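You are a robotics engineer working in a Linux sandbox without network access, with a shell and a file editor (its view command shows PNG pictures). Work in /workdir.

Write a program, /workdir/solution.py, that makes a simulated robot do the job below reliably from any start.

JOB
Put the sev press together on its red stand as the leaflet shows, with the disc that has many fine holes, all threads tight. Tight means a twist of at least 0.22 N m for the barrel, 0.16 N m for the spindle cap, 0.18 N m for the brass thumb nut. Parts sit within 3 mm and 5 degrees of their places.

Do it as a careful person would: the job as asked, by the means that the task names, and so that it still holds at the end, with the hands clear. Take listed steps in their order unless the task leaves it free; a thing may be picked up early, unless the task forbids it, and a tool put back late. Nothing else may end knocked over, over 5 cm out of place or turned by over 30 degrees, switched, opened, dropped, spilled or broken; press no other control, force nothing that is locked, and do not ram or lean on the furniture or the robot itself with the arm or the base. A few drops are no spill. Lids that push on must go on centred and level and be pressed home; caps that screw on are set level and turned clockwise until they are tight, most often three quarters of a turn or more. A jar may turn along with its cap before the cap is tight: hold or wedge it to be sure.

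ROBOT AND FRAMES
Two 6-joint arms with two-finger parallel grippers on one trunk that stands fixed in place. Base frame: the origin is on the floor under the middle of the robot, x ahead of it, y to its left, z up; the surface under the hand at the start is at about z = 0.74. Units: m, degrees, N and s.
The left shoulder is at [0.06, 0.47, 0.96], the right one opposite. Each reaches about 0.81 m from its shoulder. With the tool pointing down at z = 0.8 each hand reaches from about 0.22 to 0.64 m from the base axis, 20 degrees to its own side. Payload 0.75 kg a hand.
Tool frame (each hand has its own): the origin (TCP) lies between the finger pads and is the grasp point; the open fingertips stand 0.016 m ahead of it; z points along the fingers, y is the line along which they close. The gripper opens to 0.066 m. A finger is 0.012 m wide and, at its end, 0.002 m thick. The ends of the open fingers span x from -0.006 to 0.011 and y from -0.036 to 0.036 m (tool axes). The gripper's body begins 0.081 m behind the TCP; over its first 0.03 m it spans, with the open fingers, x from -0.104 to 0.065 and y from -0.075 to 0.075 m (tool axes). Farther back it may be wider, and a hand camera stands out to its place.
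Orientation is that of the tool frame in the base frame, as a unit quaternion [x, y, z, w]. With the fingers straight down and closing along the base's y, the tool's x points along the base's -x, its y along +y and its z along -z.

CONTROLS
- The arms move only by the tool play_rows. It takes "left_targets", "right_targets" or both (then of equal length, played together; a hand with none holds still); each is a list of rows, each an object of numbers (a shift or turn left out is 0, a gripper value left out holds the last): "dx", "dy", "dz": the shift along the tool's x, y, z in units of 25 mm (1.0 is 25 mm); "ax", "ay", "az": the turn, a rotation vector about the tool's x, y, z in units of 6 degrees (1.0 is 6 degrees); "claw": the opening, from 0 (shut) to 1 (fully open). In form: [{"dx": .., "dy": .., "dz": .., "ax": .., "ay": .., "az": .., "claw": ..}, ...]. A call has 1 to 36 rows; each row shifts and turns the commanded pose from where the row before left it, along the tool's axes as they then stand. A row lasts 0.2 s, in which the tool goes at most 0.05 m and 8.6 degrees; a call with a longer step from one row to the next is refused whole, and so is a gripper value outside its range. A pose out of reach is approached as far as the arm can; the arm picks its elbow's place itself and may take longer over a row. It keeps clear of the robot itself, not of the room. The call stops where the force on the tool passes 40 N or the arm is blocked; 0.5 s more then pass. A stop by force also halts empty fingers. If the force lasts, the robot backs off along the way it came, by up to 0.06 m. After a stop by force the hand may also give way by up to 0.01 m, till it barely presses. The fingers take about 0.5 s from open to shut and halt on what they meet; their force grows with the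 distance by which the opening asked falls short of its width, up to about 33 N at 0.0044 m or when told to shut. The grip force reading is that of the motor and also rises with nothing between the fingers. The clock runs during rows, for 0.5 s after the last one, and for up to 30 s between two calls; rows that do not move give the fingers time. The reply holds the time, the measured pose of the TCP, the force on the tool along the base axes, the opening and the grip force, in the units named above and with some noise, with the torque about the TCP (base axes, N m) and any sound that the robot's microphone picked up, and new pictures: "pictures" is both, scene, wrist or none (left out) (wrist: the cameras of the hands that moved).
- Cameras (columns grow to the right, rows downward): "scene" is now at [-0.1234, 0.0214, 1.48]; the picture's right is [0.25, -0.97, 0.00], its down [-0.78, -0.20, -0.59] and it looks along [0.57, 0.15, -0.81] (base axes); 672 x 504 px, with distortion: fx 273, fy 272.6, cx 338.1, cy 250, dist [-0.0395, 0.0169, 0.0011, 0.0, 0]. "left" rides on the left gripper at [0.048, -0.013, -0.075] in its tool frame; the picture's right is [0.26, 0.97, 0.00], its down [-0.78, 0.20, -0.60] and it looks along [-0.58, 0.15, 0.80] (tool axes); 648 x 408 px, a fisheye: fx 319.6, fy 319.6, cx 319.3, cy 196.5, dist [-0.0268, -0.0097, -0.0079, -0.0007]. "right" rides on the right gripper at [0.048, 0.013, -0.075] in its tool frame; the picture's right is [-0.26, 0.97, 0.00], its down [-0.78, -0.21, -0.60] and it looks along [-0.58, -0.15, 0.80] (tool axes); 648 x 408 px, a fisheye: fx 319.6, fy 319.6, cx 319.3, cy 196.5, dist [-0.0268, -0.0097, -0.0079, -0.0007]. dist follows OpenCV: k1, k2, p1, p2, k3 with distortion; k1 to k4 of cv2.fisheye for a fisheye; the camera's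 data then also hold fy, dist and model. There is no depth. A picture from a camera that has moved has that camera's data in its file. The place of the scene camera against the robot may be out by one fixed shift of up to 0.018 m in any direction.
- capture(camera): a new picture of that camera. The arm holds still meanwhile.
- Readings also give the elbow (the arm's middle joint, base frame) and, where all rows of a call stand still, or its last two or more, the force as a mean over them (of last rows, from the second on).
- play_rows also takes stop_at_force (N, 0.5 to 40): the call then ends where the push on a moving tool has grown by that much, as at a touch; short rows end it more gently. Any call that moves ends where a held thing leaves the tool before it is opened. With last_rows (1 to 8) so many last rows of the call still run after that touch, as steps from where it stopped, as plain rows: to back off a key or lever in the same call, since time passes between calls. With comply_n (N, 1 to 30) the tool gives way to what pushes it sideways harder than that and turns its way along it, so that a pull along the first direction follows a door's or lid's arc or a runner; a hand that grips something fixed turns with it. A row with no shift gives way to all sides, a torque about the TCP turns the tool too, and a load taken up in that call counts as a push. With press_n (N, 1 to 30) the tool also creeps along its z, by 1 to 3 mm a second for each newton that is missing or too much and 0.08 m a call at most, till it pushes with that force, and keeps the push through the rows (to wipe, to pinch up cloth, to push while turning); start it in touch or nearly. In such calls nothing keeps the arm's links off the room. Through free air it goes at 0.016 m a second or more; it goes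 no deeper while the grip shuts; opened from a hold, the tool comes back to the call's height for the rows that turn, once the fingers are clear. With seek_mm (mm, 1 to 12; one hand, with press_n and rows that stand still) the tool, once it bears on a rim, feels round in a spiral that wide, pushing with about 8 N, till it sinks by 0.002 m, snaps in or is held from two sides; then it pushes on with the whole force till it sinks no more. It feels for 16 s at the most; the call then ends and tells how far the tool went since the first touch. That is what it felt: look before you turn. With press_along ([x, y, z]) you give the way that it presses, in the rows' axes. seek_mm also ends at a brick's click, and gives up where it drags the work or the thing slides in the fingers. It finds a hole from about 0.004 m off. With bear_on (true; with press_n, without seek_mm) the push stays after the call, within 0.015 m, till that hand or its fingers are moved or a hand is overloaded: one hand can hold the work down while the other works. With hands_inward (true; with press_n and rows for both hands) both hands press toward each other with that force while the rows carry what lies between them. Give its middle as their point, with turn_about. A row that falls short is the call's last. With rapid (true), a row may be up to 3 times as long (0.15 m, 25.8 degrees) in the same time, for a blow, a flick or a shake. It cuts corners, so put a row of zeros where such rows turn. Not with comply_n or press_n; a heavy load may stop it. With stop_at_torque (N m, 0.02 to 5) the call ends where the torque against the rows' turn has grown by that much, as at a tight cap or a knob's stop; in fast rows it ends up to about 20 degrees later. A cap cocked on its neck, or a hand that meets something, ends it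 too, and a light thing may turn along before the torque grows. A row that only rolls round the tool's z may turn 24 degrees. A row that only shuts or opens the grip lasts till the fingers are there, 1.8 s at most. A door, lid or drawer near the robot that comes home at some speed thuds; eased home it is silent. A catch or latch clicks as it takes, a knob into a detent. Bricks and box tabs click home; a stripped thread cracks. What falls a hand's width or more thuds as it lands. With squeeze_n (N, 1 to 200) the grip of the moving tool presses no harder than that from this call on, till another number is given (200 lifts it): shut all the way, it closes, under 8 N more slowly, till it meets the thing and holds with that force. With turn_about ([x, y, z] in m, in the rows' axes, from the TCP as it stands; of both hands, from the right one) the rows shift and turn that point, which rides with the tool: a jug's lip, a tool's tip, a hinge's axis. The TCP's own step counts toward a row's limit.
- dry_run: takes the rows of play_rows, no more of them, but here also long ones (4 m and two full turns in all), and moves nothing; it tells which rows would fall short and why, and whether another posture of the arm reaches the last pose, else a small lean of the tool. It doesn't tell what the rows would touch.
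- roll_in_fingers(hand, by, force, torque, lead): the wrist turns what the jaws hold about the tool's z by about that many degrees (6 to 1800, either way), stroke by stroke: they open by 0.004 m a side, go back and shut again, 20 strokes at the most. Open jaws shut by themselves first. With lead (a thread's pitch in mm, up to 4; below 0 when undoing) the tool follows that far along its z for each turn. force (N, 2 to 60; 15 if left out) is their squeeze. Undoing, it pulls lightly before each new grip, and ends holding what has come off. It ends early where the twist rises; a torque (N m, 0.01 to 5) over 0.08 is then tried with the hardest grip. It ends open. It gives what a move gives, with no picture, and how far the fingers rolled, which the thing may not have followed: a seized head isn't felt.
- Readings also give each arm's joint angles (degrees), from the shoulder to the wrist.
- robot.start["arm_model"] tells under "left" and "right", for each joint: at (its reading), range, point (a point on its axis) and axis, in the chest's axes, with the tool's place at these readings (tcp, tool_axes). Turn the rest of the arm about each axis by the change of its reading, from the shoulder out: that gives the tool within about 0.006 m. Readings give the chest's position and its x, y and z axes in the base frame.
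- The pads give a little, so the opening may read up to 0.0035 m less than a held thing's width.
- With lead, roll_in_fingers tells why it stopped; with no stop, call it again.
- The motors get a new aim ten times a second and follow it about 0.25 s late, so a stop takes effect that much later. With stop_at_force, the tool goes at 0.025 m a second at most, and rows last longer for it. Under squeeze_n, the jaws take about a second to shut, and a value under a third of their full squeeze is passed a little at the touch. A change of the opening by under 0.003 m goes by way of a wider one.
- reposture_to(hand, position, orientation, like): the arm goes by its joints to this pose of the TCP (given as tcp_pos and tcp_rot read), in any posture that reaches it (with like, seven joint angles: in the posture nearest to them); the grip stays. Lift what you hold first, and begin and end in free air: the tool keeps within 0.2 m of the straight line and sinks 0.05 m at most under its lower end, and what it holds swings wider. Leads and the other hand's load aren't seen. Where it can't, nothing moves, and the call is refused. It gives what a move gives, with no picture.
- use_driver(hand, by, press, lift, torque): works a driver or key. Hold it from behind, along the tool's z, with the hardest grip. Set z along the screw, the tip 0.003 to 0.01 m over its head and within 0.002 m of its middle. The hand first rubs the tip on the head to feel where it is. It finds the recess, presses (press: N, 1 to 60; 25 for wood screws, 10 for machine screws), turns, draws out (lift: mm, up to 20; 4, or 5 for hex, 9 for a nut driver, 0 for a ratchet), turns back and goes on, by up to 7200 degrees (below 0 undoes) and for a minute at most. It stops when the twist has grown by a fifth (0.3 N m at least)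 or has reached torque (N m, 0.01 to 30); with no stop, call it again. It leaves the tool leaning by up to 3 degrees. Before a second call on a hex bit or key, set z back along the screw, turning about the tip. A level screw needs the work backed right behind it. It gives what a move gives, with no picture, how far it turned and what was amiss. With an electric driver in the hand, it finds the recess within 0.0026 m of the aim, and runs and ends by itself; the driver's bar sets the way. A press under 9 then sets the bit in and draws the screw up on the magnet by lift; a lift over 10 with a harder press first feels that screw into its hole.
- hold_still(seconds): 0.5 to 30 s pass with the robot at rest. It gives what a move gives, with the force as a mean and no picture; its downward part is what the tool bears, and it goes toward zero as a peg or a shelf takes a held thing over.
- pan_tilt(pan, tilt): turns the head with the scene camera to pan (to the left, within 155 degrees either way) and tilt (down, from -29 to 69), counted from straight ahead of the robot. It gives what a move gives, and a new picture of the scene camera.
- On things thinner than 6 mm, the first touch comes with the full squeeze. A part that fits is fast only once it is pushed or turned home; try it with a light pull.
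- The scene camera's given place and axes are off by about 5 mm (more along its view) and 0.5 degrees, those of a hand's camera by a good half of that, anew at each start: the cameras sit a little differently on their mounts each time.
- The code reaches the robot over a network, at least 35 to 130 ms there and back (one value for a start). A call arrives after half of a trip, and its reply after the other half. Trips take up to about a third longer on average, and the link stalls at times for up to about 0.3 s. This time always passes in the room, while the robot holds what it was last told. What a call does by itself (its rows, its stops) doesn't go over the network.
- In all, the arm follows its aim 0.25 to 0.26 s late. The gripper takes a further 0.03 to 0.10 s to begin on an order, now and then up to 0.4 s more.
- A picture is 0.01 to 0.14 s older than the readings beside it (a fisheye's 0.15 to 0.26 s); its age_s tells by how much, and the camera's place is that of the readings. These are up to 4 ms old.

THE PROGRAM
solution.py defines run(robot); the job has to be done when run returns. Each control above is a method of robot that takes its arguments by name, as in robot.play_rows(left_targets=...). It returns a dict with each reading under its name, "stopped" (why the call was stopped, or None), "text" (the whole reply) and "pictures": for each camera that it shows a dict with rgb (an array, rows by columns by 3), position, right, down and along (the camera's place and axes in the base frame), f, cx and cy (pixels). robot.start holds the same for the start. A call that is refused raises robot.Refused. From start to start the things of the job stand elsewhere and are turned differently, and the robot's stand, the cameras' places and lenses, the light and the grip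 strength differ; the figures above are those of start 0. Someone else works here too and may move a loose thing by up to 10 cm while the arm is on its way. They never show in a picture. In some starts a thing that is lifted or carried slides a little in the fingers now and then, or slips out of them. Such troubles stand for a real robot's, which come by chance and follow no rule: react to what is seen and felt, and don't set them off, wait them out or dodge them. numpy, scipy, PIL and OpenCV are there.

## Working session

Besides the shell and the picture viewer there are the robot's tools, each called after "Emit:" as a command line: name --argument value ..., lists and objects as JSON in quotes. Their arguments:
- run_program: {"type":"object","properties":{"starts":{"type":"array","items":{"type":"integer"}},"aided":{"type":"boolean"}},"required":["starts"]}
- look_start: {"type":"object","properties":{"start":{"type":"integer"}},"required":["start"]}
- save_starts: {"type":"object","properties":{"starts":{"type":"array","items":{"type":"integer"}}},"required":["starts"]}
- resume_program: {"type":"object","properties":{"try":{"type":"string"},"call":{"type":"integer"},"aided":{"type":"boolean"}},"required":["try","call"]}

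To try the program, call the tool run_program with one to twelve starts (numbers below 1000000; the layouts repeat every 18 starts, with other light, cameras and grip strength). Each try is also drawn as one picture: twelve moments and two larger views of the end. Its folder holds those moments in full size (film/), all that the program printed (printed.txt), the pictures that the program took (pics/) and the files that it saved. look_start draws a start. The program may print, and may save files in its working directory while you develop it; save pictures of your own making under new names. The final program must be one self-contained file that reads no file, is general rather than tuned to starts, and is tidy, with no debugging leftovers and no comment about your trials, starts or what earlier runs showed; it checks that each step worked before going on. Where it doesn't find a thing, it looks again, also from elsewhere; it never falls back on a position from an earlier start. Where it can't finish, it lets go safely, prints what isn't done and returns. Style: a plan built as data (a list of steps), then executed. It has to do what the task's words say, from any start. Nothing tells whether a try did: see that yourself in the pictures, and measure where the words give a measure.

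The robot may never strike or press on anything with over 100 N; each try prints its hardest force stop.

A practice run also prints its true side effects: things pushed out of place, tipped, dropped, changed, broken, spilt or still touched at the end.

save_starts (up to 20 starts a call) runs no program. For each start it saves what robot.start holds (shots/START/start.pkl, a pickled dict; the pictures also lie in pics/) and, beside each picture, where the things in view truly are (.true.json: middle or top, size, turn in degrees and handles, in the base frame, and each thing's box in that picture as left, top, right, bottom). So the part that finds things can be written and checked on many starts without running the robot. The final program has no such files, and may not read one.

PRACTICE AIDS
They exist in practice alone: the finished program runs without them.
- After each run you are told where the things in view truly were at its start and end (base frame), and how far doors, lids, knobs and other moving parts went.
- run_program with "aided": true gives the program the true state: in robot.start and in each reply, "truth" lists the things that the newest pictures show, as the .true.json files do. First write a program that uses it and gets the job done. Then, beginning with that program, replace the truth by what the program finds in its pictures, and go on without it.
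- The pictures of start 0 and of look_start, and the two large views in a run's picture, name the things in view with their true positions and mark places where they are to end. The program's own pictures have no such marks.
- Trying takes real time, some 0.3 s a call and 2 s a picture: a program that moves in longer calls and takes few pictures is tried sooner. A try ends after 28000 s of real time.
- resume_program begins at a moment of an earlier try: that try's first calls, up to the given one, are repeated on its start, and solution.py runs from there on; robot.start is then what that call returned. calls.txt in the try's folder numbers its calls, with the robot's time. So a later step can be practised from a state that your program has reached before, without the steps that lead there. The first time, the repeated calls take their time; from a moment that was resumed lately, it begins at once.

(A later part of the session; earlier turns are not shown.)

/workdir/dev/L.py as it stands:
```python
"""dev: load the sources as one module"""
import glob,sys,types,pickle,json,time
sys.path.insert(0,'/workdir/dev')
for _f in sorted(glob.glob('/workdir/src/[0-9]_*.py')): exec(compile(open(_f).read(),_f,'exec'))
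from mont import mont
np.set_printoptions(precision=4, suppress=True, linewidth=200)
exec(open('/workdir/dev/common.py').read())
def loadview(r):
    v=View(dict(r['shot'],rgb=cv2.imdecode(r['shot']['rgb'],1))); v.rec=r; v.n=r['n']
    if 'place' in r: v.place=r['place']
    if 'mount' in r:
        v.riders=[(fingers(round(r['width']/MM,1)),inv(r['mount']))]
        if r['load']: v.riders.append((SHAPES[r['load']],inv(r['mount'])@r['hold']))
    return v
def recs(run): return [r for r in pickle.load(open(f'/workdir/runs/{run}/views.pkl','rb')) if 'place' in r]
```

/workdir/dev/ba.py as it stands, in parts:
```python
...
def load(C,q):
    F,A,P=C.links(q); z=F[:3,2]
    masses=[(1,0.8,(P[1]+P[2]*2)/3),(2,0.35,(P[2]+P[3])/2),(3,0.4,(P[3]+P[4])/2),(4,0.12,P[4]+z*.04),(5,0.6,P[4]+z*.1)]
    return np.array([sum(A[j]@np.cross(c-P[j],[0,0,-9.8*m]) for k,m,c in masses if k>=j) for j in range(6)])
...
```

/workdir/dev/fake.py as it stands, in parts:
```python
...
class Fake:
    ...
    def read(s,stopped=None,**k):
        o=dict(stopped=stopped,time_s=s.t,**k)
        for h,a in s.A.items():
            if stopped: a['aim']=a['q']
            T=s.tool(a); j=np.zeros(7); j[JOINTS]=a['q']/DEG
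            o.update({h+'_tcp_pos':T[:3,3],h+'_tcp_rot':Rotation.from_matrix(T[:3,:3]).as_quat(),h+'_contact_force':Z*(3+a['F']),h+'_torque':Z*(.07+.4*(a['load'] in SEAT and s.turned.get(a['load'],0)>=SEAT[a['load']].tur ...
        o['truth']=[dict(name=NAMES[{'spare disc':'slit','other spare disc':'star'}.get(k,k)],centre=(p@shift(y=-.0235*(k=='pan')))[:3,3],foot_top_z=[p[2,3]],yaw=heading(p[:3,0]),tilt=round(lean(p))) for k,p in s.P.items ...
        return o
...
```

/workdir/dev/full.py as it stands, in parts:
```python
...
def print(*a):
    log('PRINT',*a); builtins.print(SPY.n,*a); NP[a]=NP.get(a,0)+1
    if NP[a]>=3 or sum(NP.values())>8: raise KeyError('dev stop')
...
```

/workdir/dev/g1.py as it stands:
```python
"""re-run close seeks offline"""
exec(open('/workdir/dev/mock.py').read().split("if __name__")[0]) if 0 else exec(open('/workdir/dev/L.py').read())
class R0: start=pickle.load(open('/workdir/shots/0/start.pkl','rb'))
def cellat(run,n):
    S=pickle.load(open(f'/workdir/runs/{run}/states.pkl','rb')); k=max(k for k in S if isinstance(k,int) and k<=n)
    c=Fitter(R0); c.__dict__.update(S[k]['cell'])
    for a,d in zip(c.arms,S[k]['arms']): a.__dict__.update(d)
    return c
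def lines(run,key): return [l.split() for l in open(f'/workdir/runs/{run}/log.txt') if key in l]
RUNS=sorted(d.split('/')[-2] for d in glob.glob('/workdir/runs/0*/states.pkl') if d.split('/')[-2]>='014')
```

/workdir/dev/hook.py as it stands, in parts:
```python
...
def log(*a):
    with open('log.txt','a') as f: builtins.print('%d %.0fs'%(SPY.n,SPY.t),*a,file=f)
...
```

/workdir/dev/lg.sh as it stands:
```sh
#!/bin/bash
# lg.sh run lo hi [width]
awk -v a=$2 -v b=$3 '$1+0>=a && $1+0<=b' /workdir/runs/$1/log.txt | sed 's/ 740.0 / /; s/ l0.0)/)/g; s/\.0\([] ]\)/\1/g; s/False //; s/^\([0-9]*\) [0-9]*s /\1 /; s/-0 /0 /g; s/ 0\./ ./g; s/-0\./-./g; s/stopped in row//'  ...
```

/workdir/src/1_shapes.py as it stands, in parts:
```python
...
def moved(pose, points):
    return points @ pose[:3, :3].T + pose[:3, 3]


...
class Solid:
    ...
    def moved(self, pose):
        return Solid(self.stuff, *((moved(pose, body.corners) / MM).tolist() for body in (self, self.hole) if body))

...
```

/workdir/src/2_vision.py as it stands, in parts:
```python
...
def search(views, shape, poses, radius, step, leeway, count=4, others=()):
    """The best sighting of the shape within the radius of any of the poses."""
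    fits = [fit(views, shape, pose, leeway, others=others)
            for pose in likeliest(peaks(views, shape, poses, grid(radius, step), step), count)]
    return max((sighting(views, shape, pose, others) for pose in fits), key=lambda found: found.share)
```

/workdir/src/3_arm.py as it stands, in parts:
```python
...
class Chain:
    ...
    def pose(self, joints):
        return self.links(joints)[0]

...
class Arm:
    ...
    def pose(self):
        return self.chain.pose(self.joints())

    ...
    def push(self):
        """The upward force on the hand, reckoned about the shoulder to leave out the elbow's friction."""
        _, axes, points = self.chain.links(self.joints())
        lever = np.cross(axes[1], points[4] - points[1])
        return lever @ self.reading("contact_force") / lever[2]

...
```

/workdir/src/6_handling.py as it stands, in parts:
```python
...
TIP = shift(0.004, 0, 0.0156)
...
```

View /tmp/s.png

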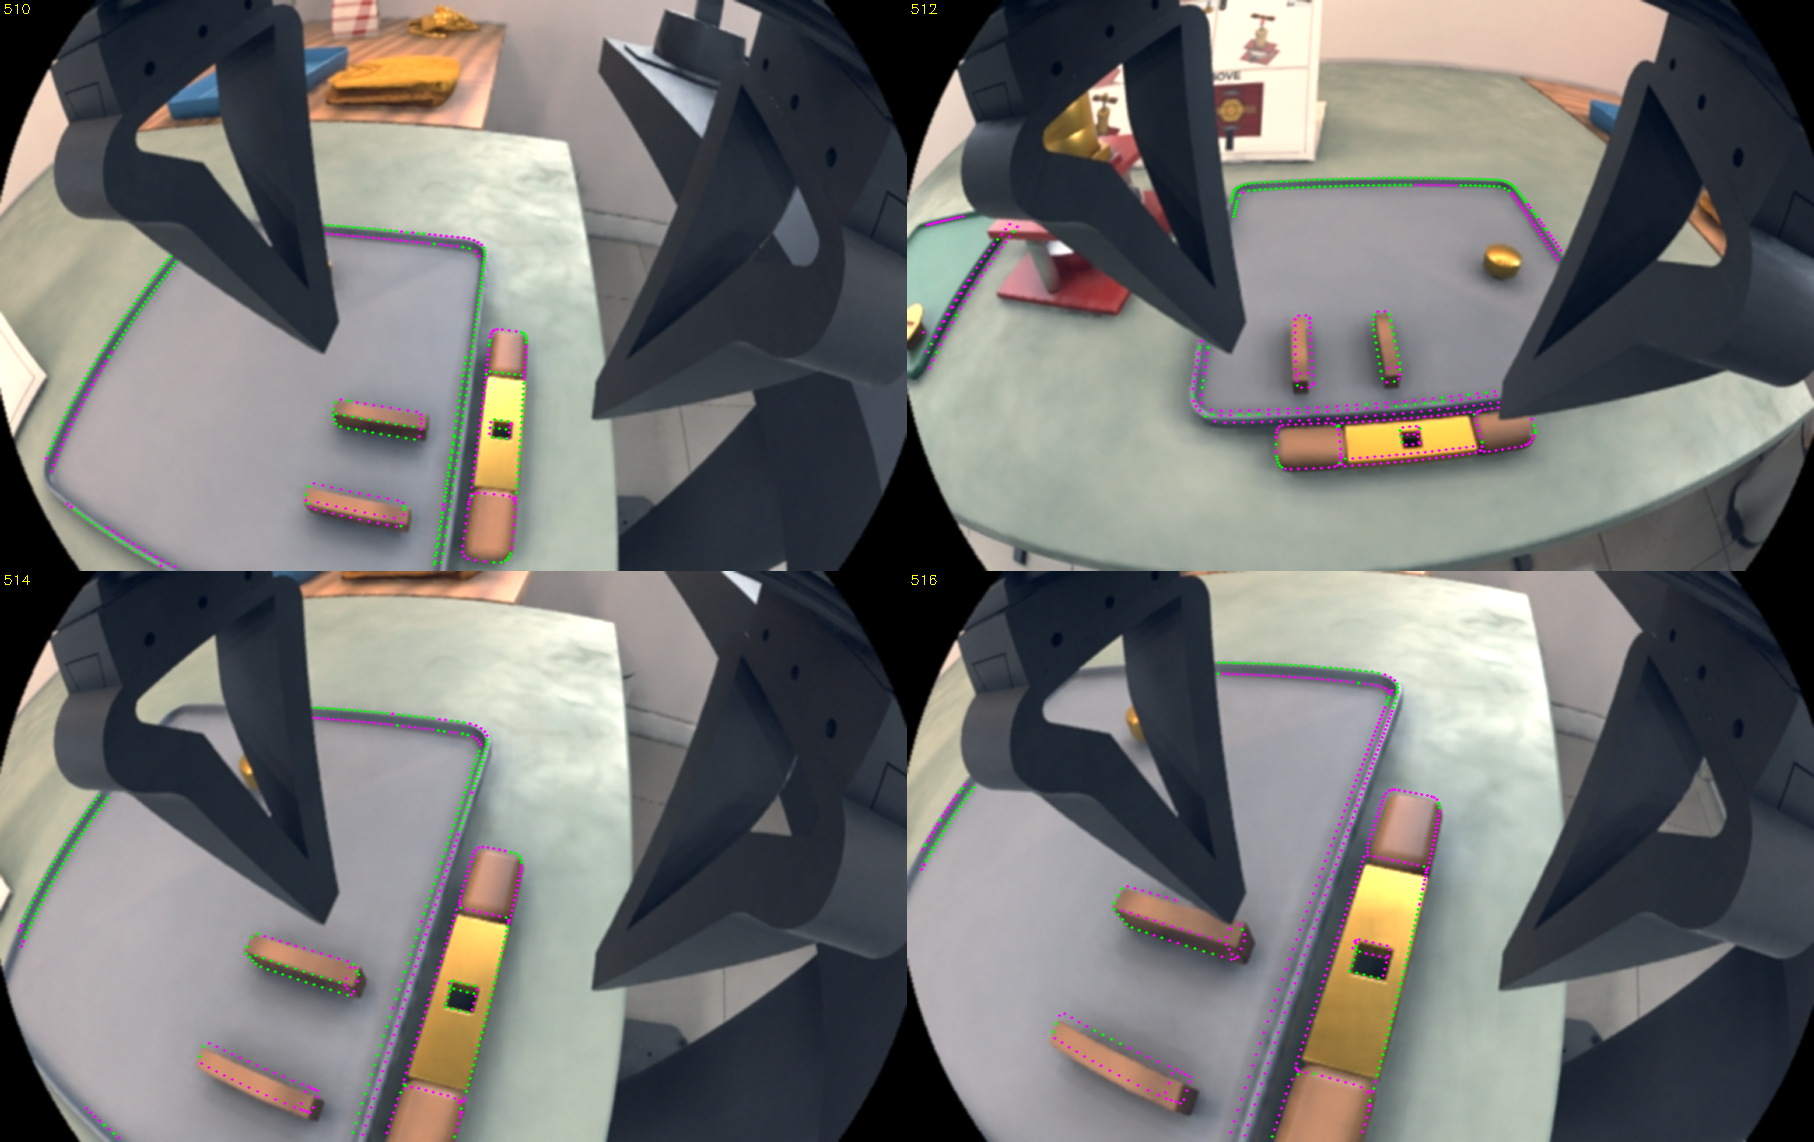

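```bash
cd /workdir && export OPENBLAS_NUM_THREADS=1 && cat dev/moves.py | head -30; cat dev/full.py | head -90; ls runs/020_start54 runs/020_start54/film
```

```text
"""when did things that should stay put move?"""
import pickle,sys,numpy as np
for run in sys.argv[1:]:
    last={}
    for n,k,a,o in pickle.load(open(f'/workdir/runs/{run}/calls.pkl','rb')):
        for t in o.get('truth') or []:
            if any(w in t['name'] for w in ('leaflet','tray','stand','slit','star')):
                p=np.r_[t['centre'][:2],t['yaw']/1000]; q,m=last.get(t['name'],(p,0))
                if np.abs(p-q).max()>.0025: print(run,t['name'],m,n,((p-q)*1000).round(),[h[0] for h in a],o['left_tcp_pos'],o['right_tcp_pos'])
                last[t['name']]=p,n
import builtins
def TP(k):
    k={'spare disc':'slit','other spare disc':'star'}.get(k,k)
    return tp(k)
def trel(k):
    if tp('stand') is None or TP(k) is None: return '?'
    return ps(inv(tp('stand'))@TP(k))[:-6]+' t%s)'%SPY.truth[NAMES.get(k,'slit disc')].get('tilt')
def mrel(c,P): return ps(inv(c.places['stand'])@P)
def wrap(cls,name,after=None,before=None):
    f=getattr(cls,name)
    def g(s,*a,**k):
        b=None
        try: b=before(s,*a,**k) if before else None
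        except Exception as e: log('HOOKERR',name,repr(e))
        t=time.process_time()
        try: r=f(s,*a,**k)
        finally: CPU[name]=CPU.get(name,0)+time.process_time()-t
        try:
            if after: after(s,r,b,*a,**k)
        except Exception as e: log('HOOKERR',name,repr(e))
        return r
    setattr(cls,name,g)
CPU={}; LAST={}
_search=search
def search(*a,**k): LAST['f']=r=_search(*a,**k); return r
def note(views,name,pose):
    for v in views: v.rec.setdefault('items',[]).append((name,pose))
NP={}
def print(*a):
    log('PRINT',*a); builtins.print(SPY.n,*a); NP[a]=NP.get(a,0)+1
    if NP[a]>=3 or sum(NP.values())>8: raise KeyError('dev stop')
wrap(Cell,'calibrate',lambda c,r,b:(log('CAL',r,[(a.offsets/DEG).round(1) for a in c.arms],ds(tp('stand'),c.places['stand'])),mark(c,'cal0')))
wrap(Finder,'survey',lambda c,r,b:b and (log('SURVEY',[k for k in PARTS if k not in c.places],' '.join(k+ds(c.places['stand']@inv(tp('stand'))@TP(k),p)[:-1].split('|')[0] for k,p in c.places.items() if TP(k) is not None)),mark(c,'cal')),lambda c:not PARTS.keys()<=c.places.keys())
wrap(Finder,'seek',lambda c,r,b,name,views,tiles,*a:(log('seek',name,len(views),len(tiles),'%.2f/%.0f'%(r.share,r.evidence),mrel(c,r.pose),'true',trel(name)),len(views)<4 and note(views,name,r.pose)))
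wrap(Finder,'confirm',lambda c,r,b,name,v:(log('confirm',name,'%.2f'%LAST['f'].share,ds(b,c.places[name])),note([v],name,c.places[name])),lambda c,name,v:c.places[name])
wrap(Finder,'put_down',lambda c,r,b,name,p:norm(between(b,p)[:2])>.008 and log('MOVED',name,ds(b,p)),lambda c,name,p:c.places[name])
wrap(Finder,'find_press',lambda c,r,b,views,h,o=(),widely=0:(log('press',len(views),(lambda s:'%.2f/%.0f %s'%(s.share,s.due,ds(b,c.places['stand'])))(sighting(views,S:=c.press(c.places['stand']),P:=fit(views,S,c.places['stand'],FIRM,(3,2),o),o)),'true',ps(tp('stand'))),[note(views,k,P@inv(c.places['stand'])@c.places[k]) for k in ['stand',*c.mounted]]),lambda c,*a,**k:c.places['stand'])
wrap(Handler,'hover',None,lambda c,g,*a:log('PICK',g.arm.side,g.name,'tilt',g.kind,'eff %.2f'%g.effort,'open %.0f'%(g.opening*1e3),ps(c.places[g.name])))
def _cl(c,v,h,a):
    P=v.place@inv(a.mount)@a.hold; note([v],a.load,P)
    log('inhand',a.load,ds(h,a.hold),'%.2f'%support([v],SHAPES[a.load],P),mrel(c,P),'true',trel(a.load),'w',a.reading('width'))
wrap(Handler,'check_load',_cl,lambda c,a:a.hold)
wrap(Handler,'advance',lambda c,r,b,a,tool,*x:log('advance left %.1f'%r,ds(tool,a.pose()),'P %.1f'%a.push(),trel(a.load) if a.load else ''))
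wrap(Handler,'lay_down',None,lambda c,a,g:log('LAY',a.side,a.load,ps(g)))
wrap(Fitter,'twist',lambda c,r,b,step,by:log('twist %.0f'%c.turned[step.part],bool(r),mrel(c,c.worker.pose()@c.worker.hold),'P %.1f'%c.worker.push(),'T %.2f'%c.worker.torque(),'true',trel(step.part),ps(tp('stand'))))
wrap(Fitter,'measure',lambda c,r,b,step:(note(LAST['v'],step.part,r.pose),log('MEASURE',step.part,'%.2f/%.0f'%(r.share,r.due),mrel(c,r.pose),'true',trel(step.part))))
wrap(Fitter,'bring_over',None,lambda c,step,ch:step.part=='handle' and (log('SQUARE',mrel(c,c.places['cap']),trel('cap')),note(LAST['v'],'cap',c.places['cap'])))
def _y(k): return '%d'%SPY.truth[NAMES[k]]['yaw'] if NAMES[k] in SPY.truth else '?'
UNDER={'barrel':'ring','cap':'barrel','nut':'cap','handle':'cap'}
def _rel(k): return '%d'%wrapped(int(_y(k))-int(_y(UNDER[k]))) if '?' not in _y(k)+_y(UNDER[k]) else '?'
wrap(Fitter,'wind_up',lambda c,r,b,t:log('WOUND',c.worker.load,'%.0f'%c.turned[c.worker.load],'%.2f'%r,'l%.0f g%.0f dw%.1f'%(lean(c.worker.pose()@DOWN),c.worker.reading('grasp_force'),1e3*(c.worker.reading('width')-c.worker.width)),'s'+_y('stand'),*LAST.pop('w')),lambda c,t:LAST.update(w=[]))
wrap(Fitter,'square_up',lambda c,r,b,t:log('SQUARED',*LAST.pop('w')),lambda c,t:LAST.update(w=[]))
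wrap(Fitter,'nudge_round',lambda c,r,b,d:LAST['w'].append('%.0f:%s'%(r*100,_rel(c.worker.load))))
wrap(Finder,'close_views',lambda c,r,*a,**k:LAST.update(v=r))
wrap(Fitter,'carry_out',lambda c,r,b,step:mark(c,step.part))
for _n in ('way_in','stroke','best_laying','grips','review','travel','from_above'): wrap(Fitter,_n)
_run=run
@devrun
def run(robot):
    try: _run(robot)
    finally:
runs/020_start54:
calls.pkl
calls.txt
film
film.png
log.txt
pics
printed.txt
solution.py
states.pkl
views.pkl

runs/020_start54/film:
00_0s.png
01_22s.png
02_76s.png
03_110s.png
04_208s.png
05_266s.png
06_372s.png
07_459s.png
08_645s.png
09_802s.png
10_1055s.png
11_1138s.png
```

```bash
cd /workdir && export OPENBLAS_NUM_THREADS=1 && cat > /tmp/t2.py <<'E'
exec(open('/workdir/dev/g1.py').read())
run=sys.argv[1]; lo,hi=int(sys.argv[2]),int(sys.argv[3])
c=cellat(run,lo)
for n,k,a,o in pickle.load(open(f'/workdir/runs/{run}/calls.pkl','rb')):
    if lo<=n<=hi and k=='play_rows':
        c.readings.update(o)
        arm=c.left if 'left_targets' in a else c.right
        rows=a[arm.side+'_targets']
        P=arm.pose()
        print(n,arm.side,len(rows),(moved(P,TIP[:3,3])*1000).round(1),'F',o[arm.side+'_contact_force'],'P %.1f'%arm.push(),'w',o[arm.side+'_width'],'J',o[arm.side+'_joint angles'],o['stopped'], [ (t['name'][:6],t['centre']) for t in o.get('truth') or [] if 'handle' in t['name'] ])
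E
python3 /tmp/t2.py 020_start54 513 525;python3 /tmp/t2.py 020_start54 539 547; python3 - <<'E'
import json
for t in json.load(open('/workdir/shots/0/pics/000_scene.true.json'))['things']:
    if 'tray' in t['name'] or 'handle' in t['name']: print(t)
E
grep -h "advance left" runs/020_start63/log.txt runs/020_start67/log.txt | awk '$5>5' | head -30
```

```text
513 left 17 [309.   43.8 794.5] F [-10.6, 15.5, 1.9] P 3.8 w 0.0661 J [60.3, 39.5, 0.0, 79.5, -1.8, 62.0, -28.4] None [('cross ', [0.308, 0.043, 0.747])]
515 left 5 [309.6  42.9 762.6] F [2.1, -2.3, 5.3] P 5.2 w 0.0661 J [60.3, 42.9, 0.0, 79.8, -1.8, 58.1, -28.4] None [('cross ', [0.308, 0.043, 0.747])]
517 left 2 [309.4  43.  761.7] F [2.9, -2.5, 5.0] P 4.9 w 0.028 J [60.3, 43.0, 0.0, 79.9, -1.8, 58.1, -28.4] None [('cross ', [0.308, 0.043, 0.747])]
518 left 1 [308.2  41.9 761.7] F [-2.5, 3.5, 3.8] P 3.9 w 0.028 J [60.3, 43.0, 0.0, 79.9, -1.3, 57.9, -28.7] None [('cross ', [0.308, 0.043, 0.747])]
519 left 1 [309.1  40.5 758.2] F [-1.0, 2.6, 4.3] P 4.4 w 0.028 J [60.3, 43.5, 0.0, 79.9, -1.3, 57.1, -28.7] None [('cross ', [0.308, 0.043, 0.747])]
520 left 1 [309.6  41.4 751.5] F [5.0, -7.1, 9.7] P 9.6 w 0.0279 J [60.4, 44.2, 0.0, 79.9, -1.9, 56.4, -28.2] None [('cross ', [0.308, 0.043, 0.747])]
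521 left 1 [309.8  41.3 751.4] F [-1.9, 6.3, 15.9] P 16.0 w 0.0278 J [60.4, 44.2, 0.0, 80.0, -2.0, 56.4, -27.9] None [('cross ', [0.308, 0.043, 0.747])]
522 left 4 [308.3  42.6 795.3] F [-2.5, 2.8, -7.2] P -6.8 w 0.0279 J [60.5, 39.5, 0.0, 79.2, -2.0, 62.2, -27.9] None [('cross ', [0.308, 0.043, 0.747])]
523 left 2 [308.6  42.2 796.7] F [-1.4, 3.3, -7.6] P -7.2 w 0.066 J [60.5, 39.5, 0.0, 79.0, -2.0, 62.5, -27.9] None [('cross ', [0.308, 0.043, 0.747])]
524 right 2 [ 318.2 -558.3  981. ] F [-0.5, 0.5, 0.0] P 0.5 w 0.0659 J [-19.3, -13.5, 0.0, 117.2, 0.8, 76.1, -18.6] None [('cross ', [0.308, 0.043, 0.747])]
525 left 23 [456.1 327.  979.4] F [2.3, -0.5, 7.4] P 6.0 w 0.066 J [15.2, 5.1, 0.0, 97.7, 9.7, 65.7, -37.9] None [('cross ', [0.308, 0.043, 0.747])]
539 left 5 [308.8  42.1 762.4] F [3.2, -4.6, 5.1] P 4.9 w 0.066 J [60.4, 43.0, 0.0, 79.9, -1.7, 57.9, -28.5] None [('cross ', [0.308, 0.043, 0.747])]
541 left 2 [308.3  42.8 761. ] F [1.5, -2.3, 4.9] P 4.8 w 0.0281 J [60.4, 43.1, 0.0, 80.0, -1.6, 57.9, -28.5] None [('cross ', [0.308, 0.043, 0.747])]
542 left 1 [308.7  41.5 760.4] F [1.6, -0.8, 1.9] P 1.9 w 0.0281 J [60.4, 43.1, 0.0, 80.0, -1.6, 57.5, -28.5] None [('cross ', [0.308, 0.043, 0.747])]
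543 left 1 [309.8  39.4 758.4] F [1.2, -1.3, 4.6] P 4.6 w 0.0281 J [60.4, 43.3, 0.0, 80.1, -1.6, 56.5, -28.5] None [('cross ', [0.308, 0.043, 0.747])]
544 left 1 [309.1  41.3 751.5] F [-8.2, 16.3, 7.9] P 8.2 w 0.0281 J [60.4, 44.1, 0.0, 80.1, -1.9, 56.3, -28.2] None [('cross ', [0.308, 0.043, 0.747])]
545 left 1 [309.5  41.1 751.4] F [-9.9, 18.6, 15.1] P 15.4 w 0.0277 J [60.4, 44.1, 0.0, 80.1, -1.9, 56.3, -28.1] None [('cross ', [0.308, 0.043, 0.747])]
546 left 4 [309.   40.6 794.6] F [-1.0, 2.5, -9.0] P -8.7 w 0.0278 J [60.5, 39.9, 0.0, 78.6, -1.9, 62.5, -28.2] None [('cross ', [0.308, 0.043, 0.747])]
547 left 2 [309.4  40.  796.5] F [-1.0, 0.0, -7.2] P -7.1 w 0.066 J [60.5, 39.9, 0.0, 78.3, -1.9, 62.8, -28.2] None [('cross ', [0.308, 0.043, 0.747])]
{'name': 'cross handle', 'centre': [0.308, 0.043, 0.747], 'size': [0.124, 0.02, 0.014], 'yaw': -91.0, 'tilt': 0, 'foot_top_z': [0.74, 0.754], 'box': [346, 276, 387, 290]}
{'name': 'grey tray', 'centre': [0.439, 0.025, 0.748], 'size': [0.25, 0.23, 0.016], 'yaw': -90.0, 'tilt': 0, 'foot_top_z': [0.74, 0.756], 'box': [336, 220, 419, 289]}
{'name': 'green tray', 'centre': [0.463, 0.519, 0.749], 'size': [0.25, 0.23, 0.018], 'yaw': -94.0, 'tilt': 0, 'foot_top_z': [0.74, 0.758], 'box': [201, 192, 290, 252]}
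223 440s advance left 14.9 [0.8 0.2 14.9 | -0.2 -0.1 -0.0] P 6.0 (-1.0 -1.0 83.0 y77.0 t0)
223 440s advance left 14.9 [0.0 0.0 14.9 | 0.0 0.0 0.0] P 6.0 (-1.0 -1.0 83.0 y77.0 t0)
290 557s advance left 11.1 [2.5 -0.7 11.1 | -0.2 -0.7 -0.2] P 14.8 (-7.0 0.8 81.0 y-76.0 t2)
299 564s advance left 11.5 [0.3 -0.9 11.5 | -0.6 -0.3 -0.2] P 12.1 (-6.1 1.8 81.0 y-76.0 t2)
309 572s advance left 11.1 [0.6 -0.3 11.1 | -0.3 -0.6 0.1] P 14.5 (-6.0 -0.2 81.0 y-76.0 t2)
319 580s advance left 10.7 [0.8 -0.8 10.7 | -0.8 -0.2 -0.2] P 12.5 (-5.0 0.8 80.0 y-76.0 t4)
328 588s advance left 10.6 [1.5 -0.5 10.6 | -0.1 -0.5 -0.1] P 13.6 (-5.1 1.8 80.0 y-76.0 t4)
337 595s advance left 10.8 [0.6 -0.4 10.8 | -0.3 -0.3 0.2] P 12.2 (-6.1 1.8 80.0 y-75.0 t4)
346 603s advance left 11.0 [0.3 -0.9 11.0 | -0.2 -0.5 0.0] P 13.3 (-7.1 1.8 80.0 y-76.0 t3)
356 611s advance left 10.6 [1.0 -0.7 10.6 | -0.1 -0.5 0.1] P 15.2 (-6.0 -0.2 80.0 y-76.0 t3)
365 618s advance left 9.9 [-0.5 -1.1 9.9 | -0.3 -0.5 0.4] P 12.2 (-4.0 -1.1 79.0 y-76.0 t4)
374 626s advance left 10.1 [0.7 -0.7 10.1 | 0.1 -0.0 -0.0] P 12.8 (-3.0 -1.1 80.0 y-76.0 t3)
384 634s advance left 10.2 [1.2 -0.8 10.2 | -0.2 -0.2 0.2] P 15.5 (-3.0 0.9 80.0 y-76.0 t4)
392 641s advance left 10.6 [0.5 0.0 10.6 | 0.2 0.3 0.0] P 12.1 (-3.1 1.9 80.0 y-76.0 t4)
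401 648s advance left 10.9 [1.0 0.1 10.9 | -0.2 -0.0 -0.4] P 13.6 (-5.1 1.8 81.0 y-76.0 t3)
410 656s advance left 11.1 [0.4 -0.5 11.1 | 0.3 -0.3 0.2] P 13.4 (-5.1 1.8 81.0 y-76.0 t3)
464 740s advance left 5.2 [0.7 -1.4 5.2 | -0.6 -0.6 -0.2] P 15.1 (1.0 1.0 78.0 y64.0 t0)
573 954s advance left 79.2 [0.4 -0.1 79.2 | 0.1 0.1 -0.1] P 6.1 (0.0 0.0 151.0 y117.0 t0)
580 960s advance left 50.4 [0.2 0.5 50.4 | 0.6 0.5 -0.0] P 4.4 (0.0 -1.0 122.0 y117.0 t1)
613 1021s advance left 6.5 [2.9 -0.0 6.5 | 0.1 -0.1 0.3] P 17.6 (-33.9 195.9 1.0 y27.0 t14)
647 1080s advance left 6.6 [0.6 -0.4 6.6 | 0.1 -0.4 -0.0] P 13.5 (-1.0 -0.0 155.0 y75.0 t0)
754 1304s advance left 8.6 [1.3 -1.8 9.1 | -0.9 -0.2 0.0] P 14.8 
807 1406s advance left 32.5 [-8.5 -7.3 30.8 | -1.3 -0.2 -0.9] P 6.5 
934 1637s advance left 6.0 [-0.5 -0.6 6.0 | -0.4 -0.5 0.1] P 12.9 (-0.2 3.0 233.0 y-147.0 t9)
189 387s advance left 15.5 [-0.4 -0.0 15.5 | -0.2 0.2 -0.2] P 5.1 (-0.7 1.2 85.0 y-144.0 t0)
189 387s advance left 15.5 [0.0 0.0 15.5 | 0.0 0.0 0.0] P 5.1 (-0.7 1.2 85.0 y-144.0 t0)
261 505s advance left 5.6 [0.5 -0.4 5.6 | 0.1 -0.7 -0.4] P 17.8 (1.0 -0.3 78.0 y21.0 t0)
414 804s advance left 78.3 [0.2 0.2 78.3 | 0.2 -0.2 -0.1] P 4.4 (0.3 1.0 150.0 y36.0 t0)
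422 811s advance left 48.2 [-0.3 0.6 48.2 | 0.5 0.2 0.0] P 4.5 (-0.4 2.2 120.0 y37.0 t0)
491 936s advance left 6.6 [-0.2 -0.1 6.6 | -0.1 -0.1 -0.0] P 15.8 (0.0 0.0 155.0 y16.0 t0)
```

View /workdir/runs/020_start54/film.png

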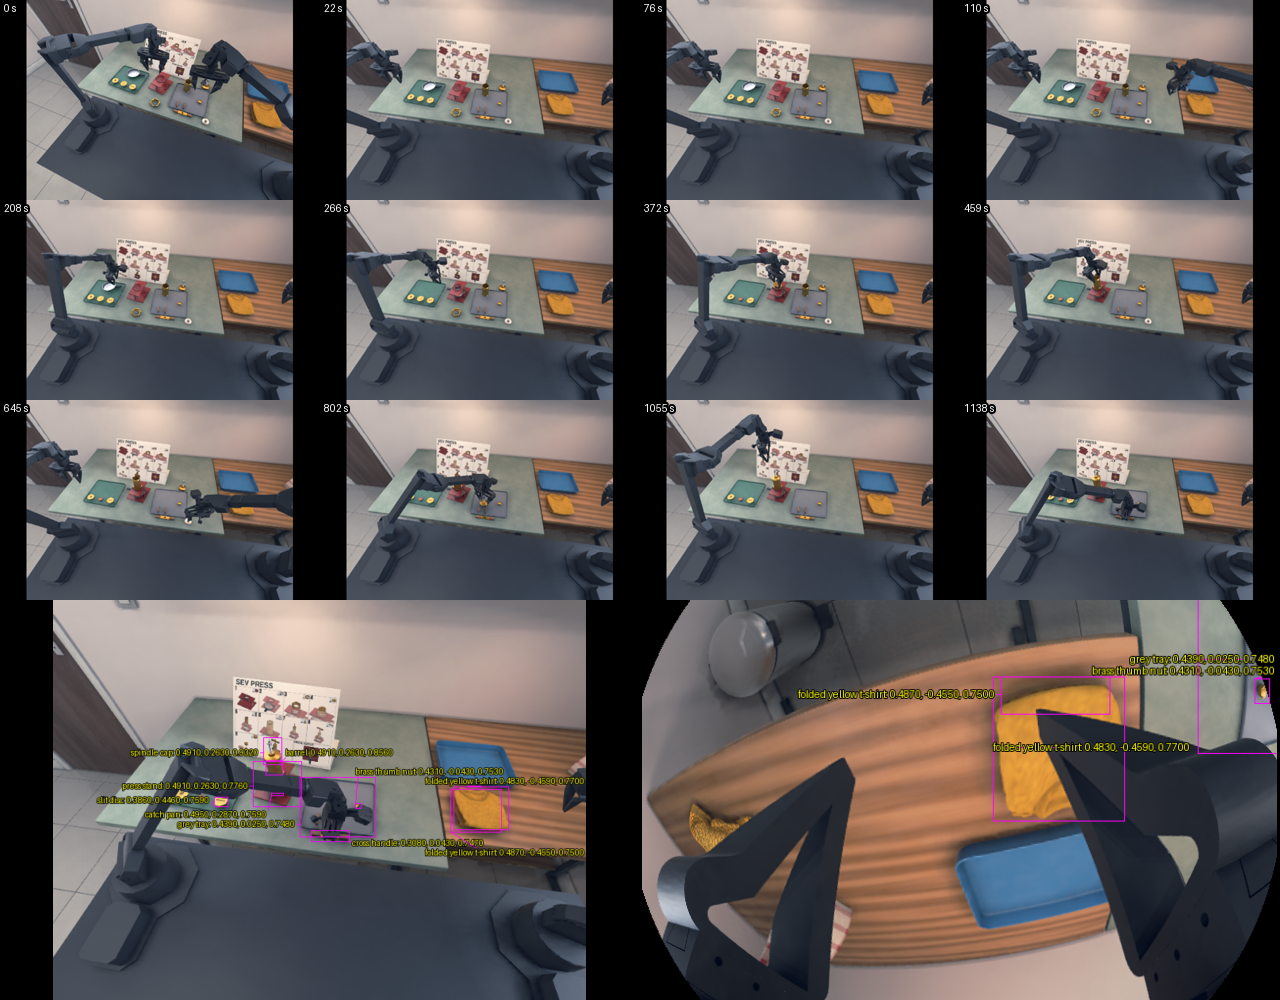

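```bash
cd /workdir && cat > /tmp/t3.py <<'E'
import glob,re,numpy as np
D={}
for f in sorted(glob.glob('/workdir/runs/0*/log.txt')):
    run=f.split('/')[-2]
    if run<'016': continue
    L=open(f).read().split('\n')
    for i,l in enumerate(L):
        m=re.search(r'PICK (\w+) (\w+) tilt \((-?\d+).*open (\d+) \(([-\d.]+) ([-\d.]+) ([-\d.]+)',l)
        if m:
            name=m[2]; z=float(m[7]); zs=[z]; tz=None
            for k in L[max(0,i-3):i]:
                q=re.search(r'seek '+name+r'.*true \(([-\d.]+) ([-\d.]+) ([-\d.]+).*t(\d+)',k)
                if q: tz=740+float(q[3]); tt=int(q[4])
            adv=None
            for k in L[i+1:i+5]:
                q=re.search(r'confirm \w+ [\d.]+ \[([-\d.]+) ([-\d.]+) ([-\d.]+)',k)
                if q: zs.append(zs[-1]+float(q[3]))
                q=re.search(r'advance left ([-\d.]+).*P ([-\d.]+)',k)
                if q and adv is None: adv=(float(q[1]),float(q[2]))
            if tz and len(zs)==3 and tt<3 and adv: D.setdefault(name,[]).append([*(np.array(zs)-tz),*adv,int(m[4])])
for k,v in D.items():
    v=np.array(v); print(k,len(v),'mean',v.mean(0).round(1),'sd',v.std(0).round(1),'touch',(v[:,4]>12).sum())
print(np.array(D['handle']).round(1))
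E
python3 /tmp/t3.py; dev/lg.sh 020_start63 225 292 170; dev/lg.sh 020_start63 410 470 170
```

```text
pan 27 mean [ 1.8  1.1  0.8  0.9  5.2 32. ] sd [1.1 1.  1.3 0.8 0.7 0. ] touch 0
ring 35 mean [-0.1 -0.   0.3  1.3  5.6 66. ] sd [0.7 0.9 1.  1.4 1.4 0. ] touch 0
disc 29 mean [ 0.1  0.   0.3  1.2  6.4 63. ] sd [1.1 0.8 0.8 0.5 1.3 0. ] touch 0
barrel 36 mean [-0.1  0.   0.1  0.7  4.7 64. ] sd [0.6 0.7 1.  1.  1.  0. ] touch 0
piston 29 mean [-0.1 -0.1  0.1  0.9  5.  28. ] sd [0.5 0.6 0.9 0.7 1.  0. ] touch 0
cap 33 mean [ 0.   0.2  0.9  1.1  4.9 66. ] sd [0.5 0.6 1.2 0.8 0.9 0. ] touch 0
handle 23 mean [-1.4 -1.3 -1.5  3.2  7.5 31.8] sd [1.8 1.4 1.6 3.8 4.8 2.4] touch 5
nut 22 mean [-0.1 -0.  -0.   1.   4.9 40. ] sd [0.5 0.5 0.9 1.3 1.1 0. ] touch 0
[[-1.1  0.2  0.4  2.1  4.4 33. ]
 [-1.3 -2.9 -3.4  2.4  5.3 33. ]
 [-0.7  0.6  1.   0.9  5.5 33. ]
 [-0.9 -2.2 -4.2  1.4  5.2 33. ]
 [-0.4 -0.3 -0.4  0.2  6.1 33. ]
 [-2.1 -2.2 -2.4  1.8  3.2 33. ]
 [-8.5 -3.  -2.3  1.7  5.9 33. ]
 [ 2.3 -0.9 -1.7  0.9  3.9 33. ]
 [-0.3  0.4  0.   1.3  4.9 33. ]
 [-2.1 -1.6 -1.6  0.1  5.4 33. ]
 [-0.1  0.6  0.2  0.4  5.4 33. ]
 [ 0.1 -0.4 -1.   1.9  3.4 33. ]
 [-1.5 -3.5 -3.9 10.7 16.  28. ]
 [-2.6 -3.8 -4.  10.9 15.4 28. ]
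 [-3.2 -4.2 -4.4 11.1 18.  28. ]
 [-1.3 -1.9 -2.5  0.1  5.2 33. ]
 [-0.8  0.6  0.5  0.9  3.5 33. ]
 [-1.8 -1.  -1.1  8.6 14.8 33. ]
 [-1.1 -0.7 -1.1  1.3  4.3 33. ]
 [-1.3 -0.1  0.   1.1  5.1 33. ]
 [-1.1 -1.3 -1.3  9.6 17.8 28. ]
 [-1.2 -1.3 -1.7  3.9  7.6 25. ]
 [-0.5 -0.3  0.2  1.3  5.1 33. ]]
230 press 2 .74/528 [0 -.7 0 | 0 0 .1] true (393 104 y178.0)
230 MEASURE disc .80/44 (0 0 70 y160.0) true (0 0 70 y78 t0)
230 MARK disc
235 seek barrel 2 1 .57/23 (-232.2 292.3 -.1 y-176.0) true (-235.3 290 0 y-79 t0)
235 PICK right barrel tilt (-20, 0) eff .37 open 64 (613.1 -193.3 739.9 y2.4)
237 confirm barrel .55 [0.3 -.8 .6 | 0 0 -1.3]
239 confirm barrel .66 [-1 .2 1 | 0 0 .6]
245 advance left .2 [-.3 -.4 .1 | 0 -.1 -.1] P 4.5 
248 inhand barrel [-.9 -.3 -.1 | 0 0 -1.1] .60 (-227.3 296 21.8 y-175.6 l1.2) true (-231.4 293.1 19 y-79 t1) w .0495
248 LAY right barrel (405 -90 744 y-57.6)
250 inhand barrel [-.2 -.4 -.2 | 0 0 -.7] .52 (-25.1 196.3 33.1 y124 l1.0) true (-26.9 196.2 32 y-140 t1) w .0495
255 advance left .3 [0.3 -.1 .3 | 0 .2 -0] P 5.9 (-23.8 195.3 4 y-140 t0)
262 seek barrel 2 1 .64/31 (-21.3 195 4.1 y178.4) true (-23.8 195.3 4 y-140 t0)
262 PICK left barrel tilt (-30, 0) eff .68 open 64 (404.9 -90.2 744 y-3.2)
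265 confirm barrel .64 [1.1 -.5 .2 | 0 0 2.3]
267 confirm barrel .62 [-.3 .8 .7 | 0 0 -4.7]
274 advance left 1.6 [-.4 .4 1.5 | -.3 .1 -.3] P 5.3 
279 inhand barrel [-.1 0 -.1 | 0 -.1 .1] .65 (-18.5 188.9 22.7 y175.6 l1.4) true (-20.7 190.4 21 y-141 t1) w .0489
281 inhand barrel [1.9 .3 .1 | 0 0 -.6] .38 (1.9 -.2 106.5 y-115.5 l1.1) true (-3 -1.1 103 y-74 t2) w .0488
281 press 1 .68/55 [-.2 -.1 0 | 0 0 0] true (393 104 y178.0)
283 inhand barrel [0.3 -.1 0 | 0 0 -.5] .44 (1.6 1.6 90.8 y-116 l0.9) true (-3 .9 88 y-75 t2) w .0488
283 press 1 .69/79 [0 0 0 | 0 0 .1] true (393 104 y178.0)
290 advance left 11.1 [2.5 -.7 11.1 | -.2 -.7 -.2] P 14.8 (-7 .8 81 y-76 t2)
410 advance left 11.1 [0.4 -.5 11.1 | .3 -.3 .2] P 13.4 (-5.1 1.8 81 y-76 t3)
411 PRINT Trouble: the barrel doesn't go in; trying again.
411 LAY left barrel (495 420 744 y92.4)
413 inhand barrel [-.1 -.1 -.1 | 0 0 -.1] .47 (-97.6 -314.8 32 y-85.6 l1.1) true (-97.9 -318.6 30 y-45 t1) w .0488
418 advance left 1.2 [1.9 -.7 1.2 | -.1 -.7 .1] P 6.6 (-100.9 -319.7 4 y-45 t1)
428 press 2 .62/659 [0.4 .1 0 | 0 0 -0] true (394 104 y178.0)
432 seek barrel 2 1 .58/25 (-103.1 -319.6 3.7 y179.2) true (-101.9 -320.8 4 y-45 t0)
432 PICK left barrel tilt (0, 0) eff .00 open 64 (500.4 422 743.5 y-2.3)
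434 confirm barrel .52 [1.4 -.1 .3 | 0 0 -1.8]
436 confirm barrel .58 [0 0 .2 | 0 0 1]
442 advance left 1.3 [0.5 -.6 1.3 | -.2 0 0] P 4.6 
446 inhand barrel [0.5 0 -.3 | 0 0 -0] .47 (-99.7 -321.4 27.4 y178.2 l1.2) true (-98.8 -321.6 26 y-46 t1) w .0495
448 inhand barrel [0.3 -.1 1.4 | 0 -.1 -0] .47 (-1 -1.4 104.2 y-76.3 l0.8) true (0.1 -2 103 y63 t1) w .0493
448 press 1 .76/162 [0.1 -1 0 | 0 0 -.1] true (394 104 y178.0)
450 inhand barrel [0.2 -.1 -.1 | 0 0 -.1] .41 (0.2 -2.3 90.9 y-76.2 l0.3) true (1.1 -2 89 y63 t1) w .0493
450 press 1 .74/154 [0 .3 0 | 0 0 .1] true (394 104 y178.0)
464 advance left 5.2 [0.7 -1.4 5.2 | -.6 -.6 -.2] P 15.1 (1 1 78 y64 t0)
465 twist 0 (1.5 .3 77.3 y-136.3 l0.2) P 5.9 T -.04 true (1 0 78 y6 t0) (394 104 y178.0)
466 twist 60 (1.2 -1.1 76.8 y163.4 l0.3) P 8 T .00 true (0 0 78 y-54 t0) (394 104 y178.0)
467 twist 120 (0 -1.7 76.3 y103.6 l0.2) P -5.4 T .06 true (0 0 77 y-113 t0) (394 104 y178.0)
468 twist 180 (-.7 -.6 76.1 y43.7 l0.2) P -2.7 T .02 true (0 0 77 y-171 t0) (394 104 y178.0)
469 twist 240 (-1 -.1 75.9 y-12.2 l0.1) P -2.9 T .03 true (0 0 77 y133 t0) (394 104 y178.0)
```

```bash
cd /workdir && export OPENBLAS_NUM_THREADS=1; head -12 runs/020_start64/printed.txt; grep -n "stopped\|force" runs/020_start64/calls.txt | cut -c1-200 | grep -v "torque" | head; python3 dev/moves.py 020_start64;  dev/lg.sh 020_start64 455 500 170
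```

```text
107 Trouble: the pan doesn't sit right; trying again.
483 Trouble: the left arm was stopped on its way: stopped in row 11 (left hand): the force on the tool passed its limit at 40 N (the readings are from after the stop); the commanded pose is now the measured one; trying again.
668 Trouble: a part lies where no hand can move it from; trying again.
682 Trouble: a part lies where no hand can move it from; trying again.
696 Trouble: a part lies where no hand can move it from; trying again.
arry_out
    print(f"Trouble: {trouble}; trying again.")
    ~~~~~^^^^^^^^^^^^^^^^^^^^^^^^^^^^^^^^^^^^^^
  File "solution.py", line 2106, in print
    if NP[a]>=3 or sum(NP.values())>8: raise KeyError('dev stop')
                                       ^^^^^^^^^^^^^^^^^^^^^^^^^^
KeyError: 'dev stop'
020_start64 grey tray 499 500 [-10.  16.   1.] ['l'] [0.4712, -0.0107, 0.8048] [0.3331, -0.5641, 0.9995]
020_start64 grey tray 533 534 [-2. -4.  1.] ['r'] [0.3214, 0.5646, 0.9983] [0.3826, -0.0291, 0.8796]
455 advance left 52.7 [0.6 .3 52.7 | .1 0 -0] P 5.4 (1 .1 124 y-37 t0)
462 press 2 .79/482 [0.7 -.1 0 | 0 0 .2] true (442 197 y85.0)
462 MEASURE piston .86/12 (-.1 .5 71.9 y-59.3) true (0 0 72 y-38 t0)
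462 MARK piston
467 seek cap 2 1 .76/50 (-241.1 -92.7 3.9 y-87.2) true (-238.8 -93.2 4 y11 t0)
467 PICK left cap tilt (-40, 0) eff 1.39 open 66 (518.8 -53.7 743.7 y-1.7)
469 confirm cap .69 [-1.5 1.6 .3 | 0 0 -.7]
471 confirm cap .47 [0.1 .3 .5 | 0 0 3.3]
478 advance left 1.4 [-.7 .8 1 | -.2 0 .1] P 4.2 
482 inhand cap [0.1 .1 -.1 | 0 0 .3] .38 (-237.8 -88.9 25.4 y-85.2 l0.7) true (-237 -91 24 y10 t1) w .0579
482 LAY left cap (510 465 744 y88.3)
483   stopped:  11 (left hand): the force on the tool passed its limit at 40 N (the readings are from after the stop); the commanded pose is now the measured one
483 PRINT Trouble: the left arm was stopped on its way:  11 (left hand): the force on the tool passed its limit at 40 N (the readings are from after the stop); the comman
483 LAY left cap (495 465 744 y30.5)
484   stopped:  3 (left hand): the force on the tool passed its limit at 40 N (the readings are from after the stop); the commanded pose is now the measured one
491   + left hand out of reach, approached as far as the arm can row 1 (row 1: joint 2 at its end (1 is at the shoulder); short by .005 m and 1 degrees)
492   + left hand out of reach, approached as far as the arm can row 1 (row 1: joint 2 at its end (1 is at the shoulder); short by .006 m and 0 degrees)
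493   + left hand out of reach, approached as far as the arm can row 2 (row 2: joint 2 at its end (1 is at the shoulder); short by .01 m and 0 degrees)
494   + left hand out of reach, approached as far as the arm can row 1 (row 1: joint 2 at its end (1 is at the shoulder); short by .007 m and 1 degrees)
495   + left hand out of reach, approached as far as the arm can row 1 (row 1: joint 2 at its end (1 is at the shoulder); short by .007 m and 1 degrees)
496   + left hand out of reach, approached as far as the arm can row 1 (row 1: joint 2 at its end (1 is at the shoulder); short by .007 m and 1 degrees)
497   + left hand out of reach, approached as far as the arm can row 1 (row 1: joint 2 at its end (1 is at the shoulder); short by .007 m and 1 degrees)
498   + left hand out of reach, approached as far as the arm can row 1 (row 1: joint 2 at its end (1 is at the shoulder); short by .008 m and 1 degrees)
498 advance left -26.3 [0.7 -.1 -26.3 | -1.8 -1.2 .6] P 13.2 (-268.2 -101.8 4 y11 t0)
```

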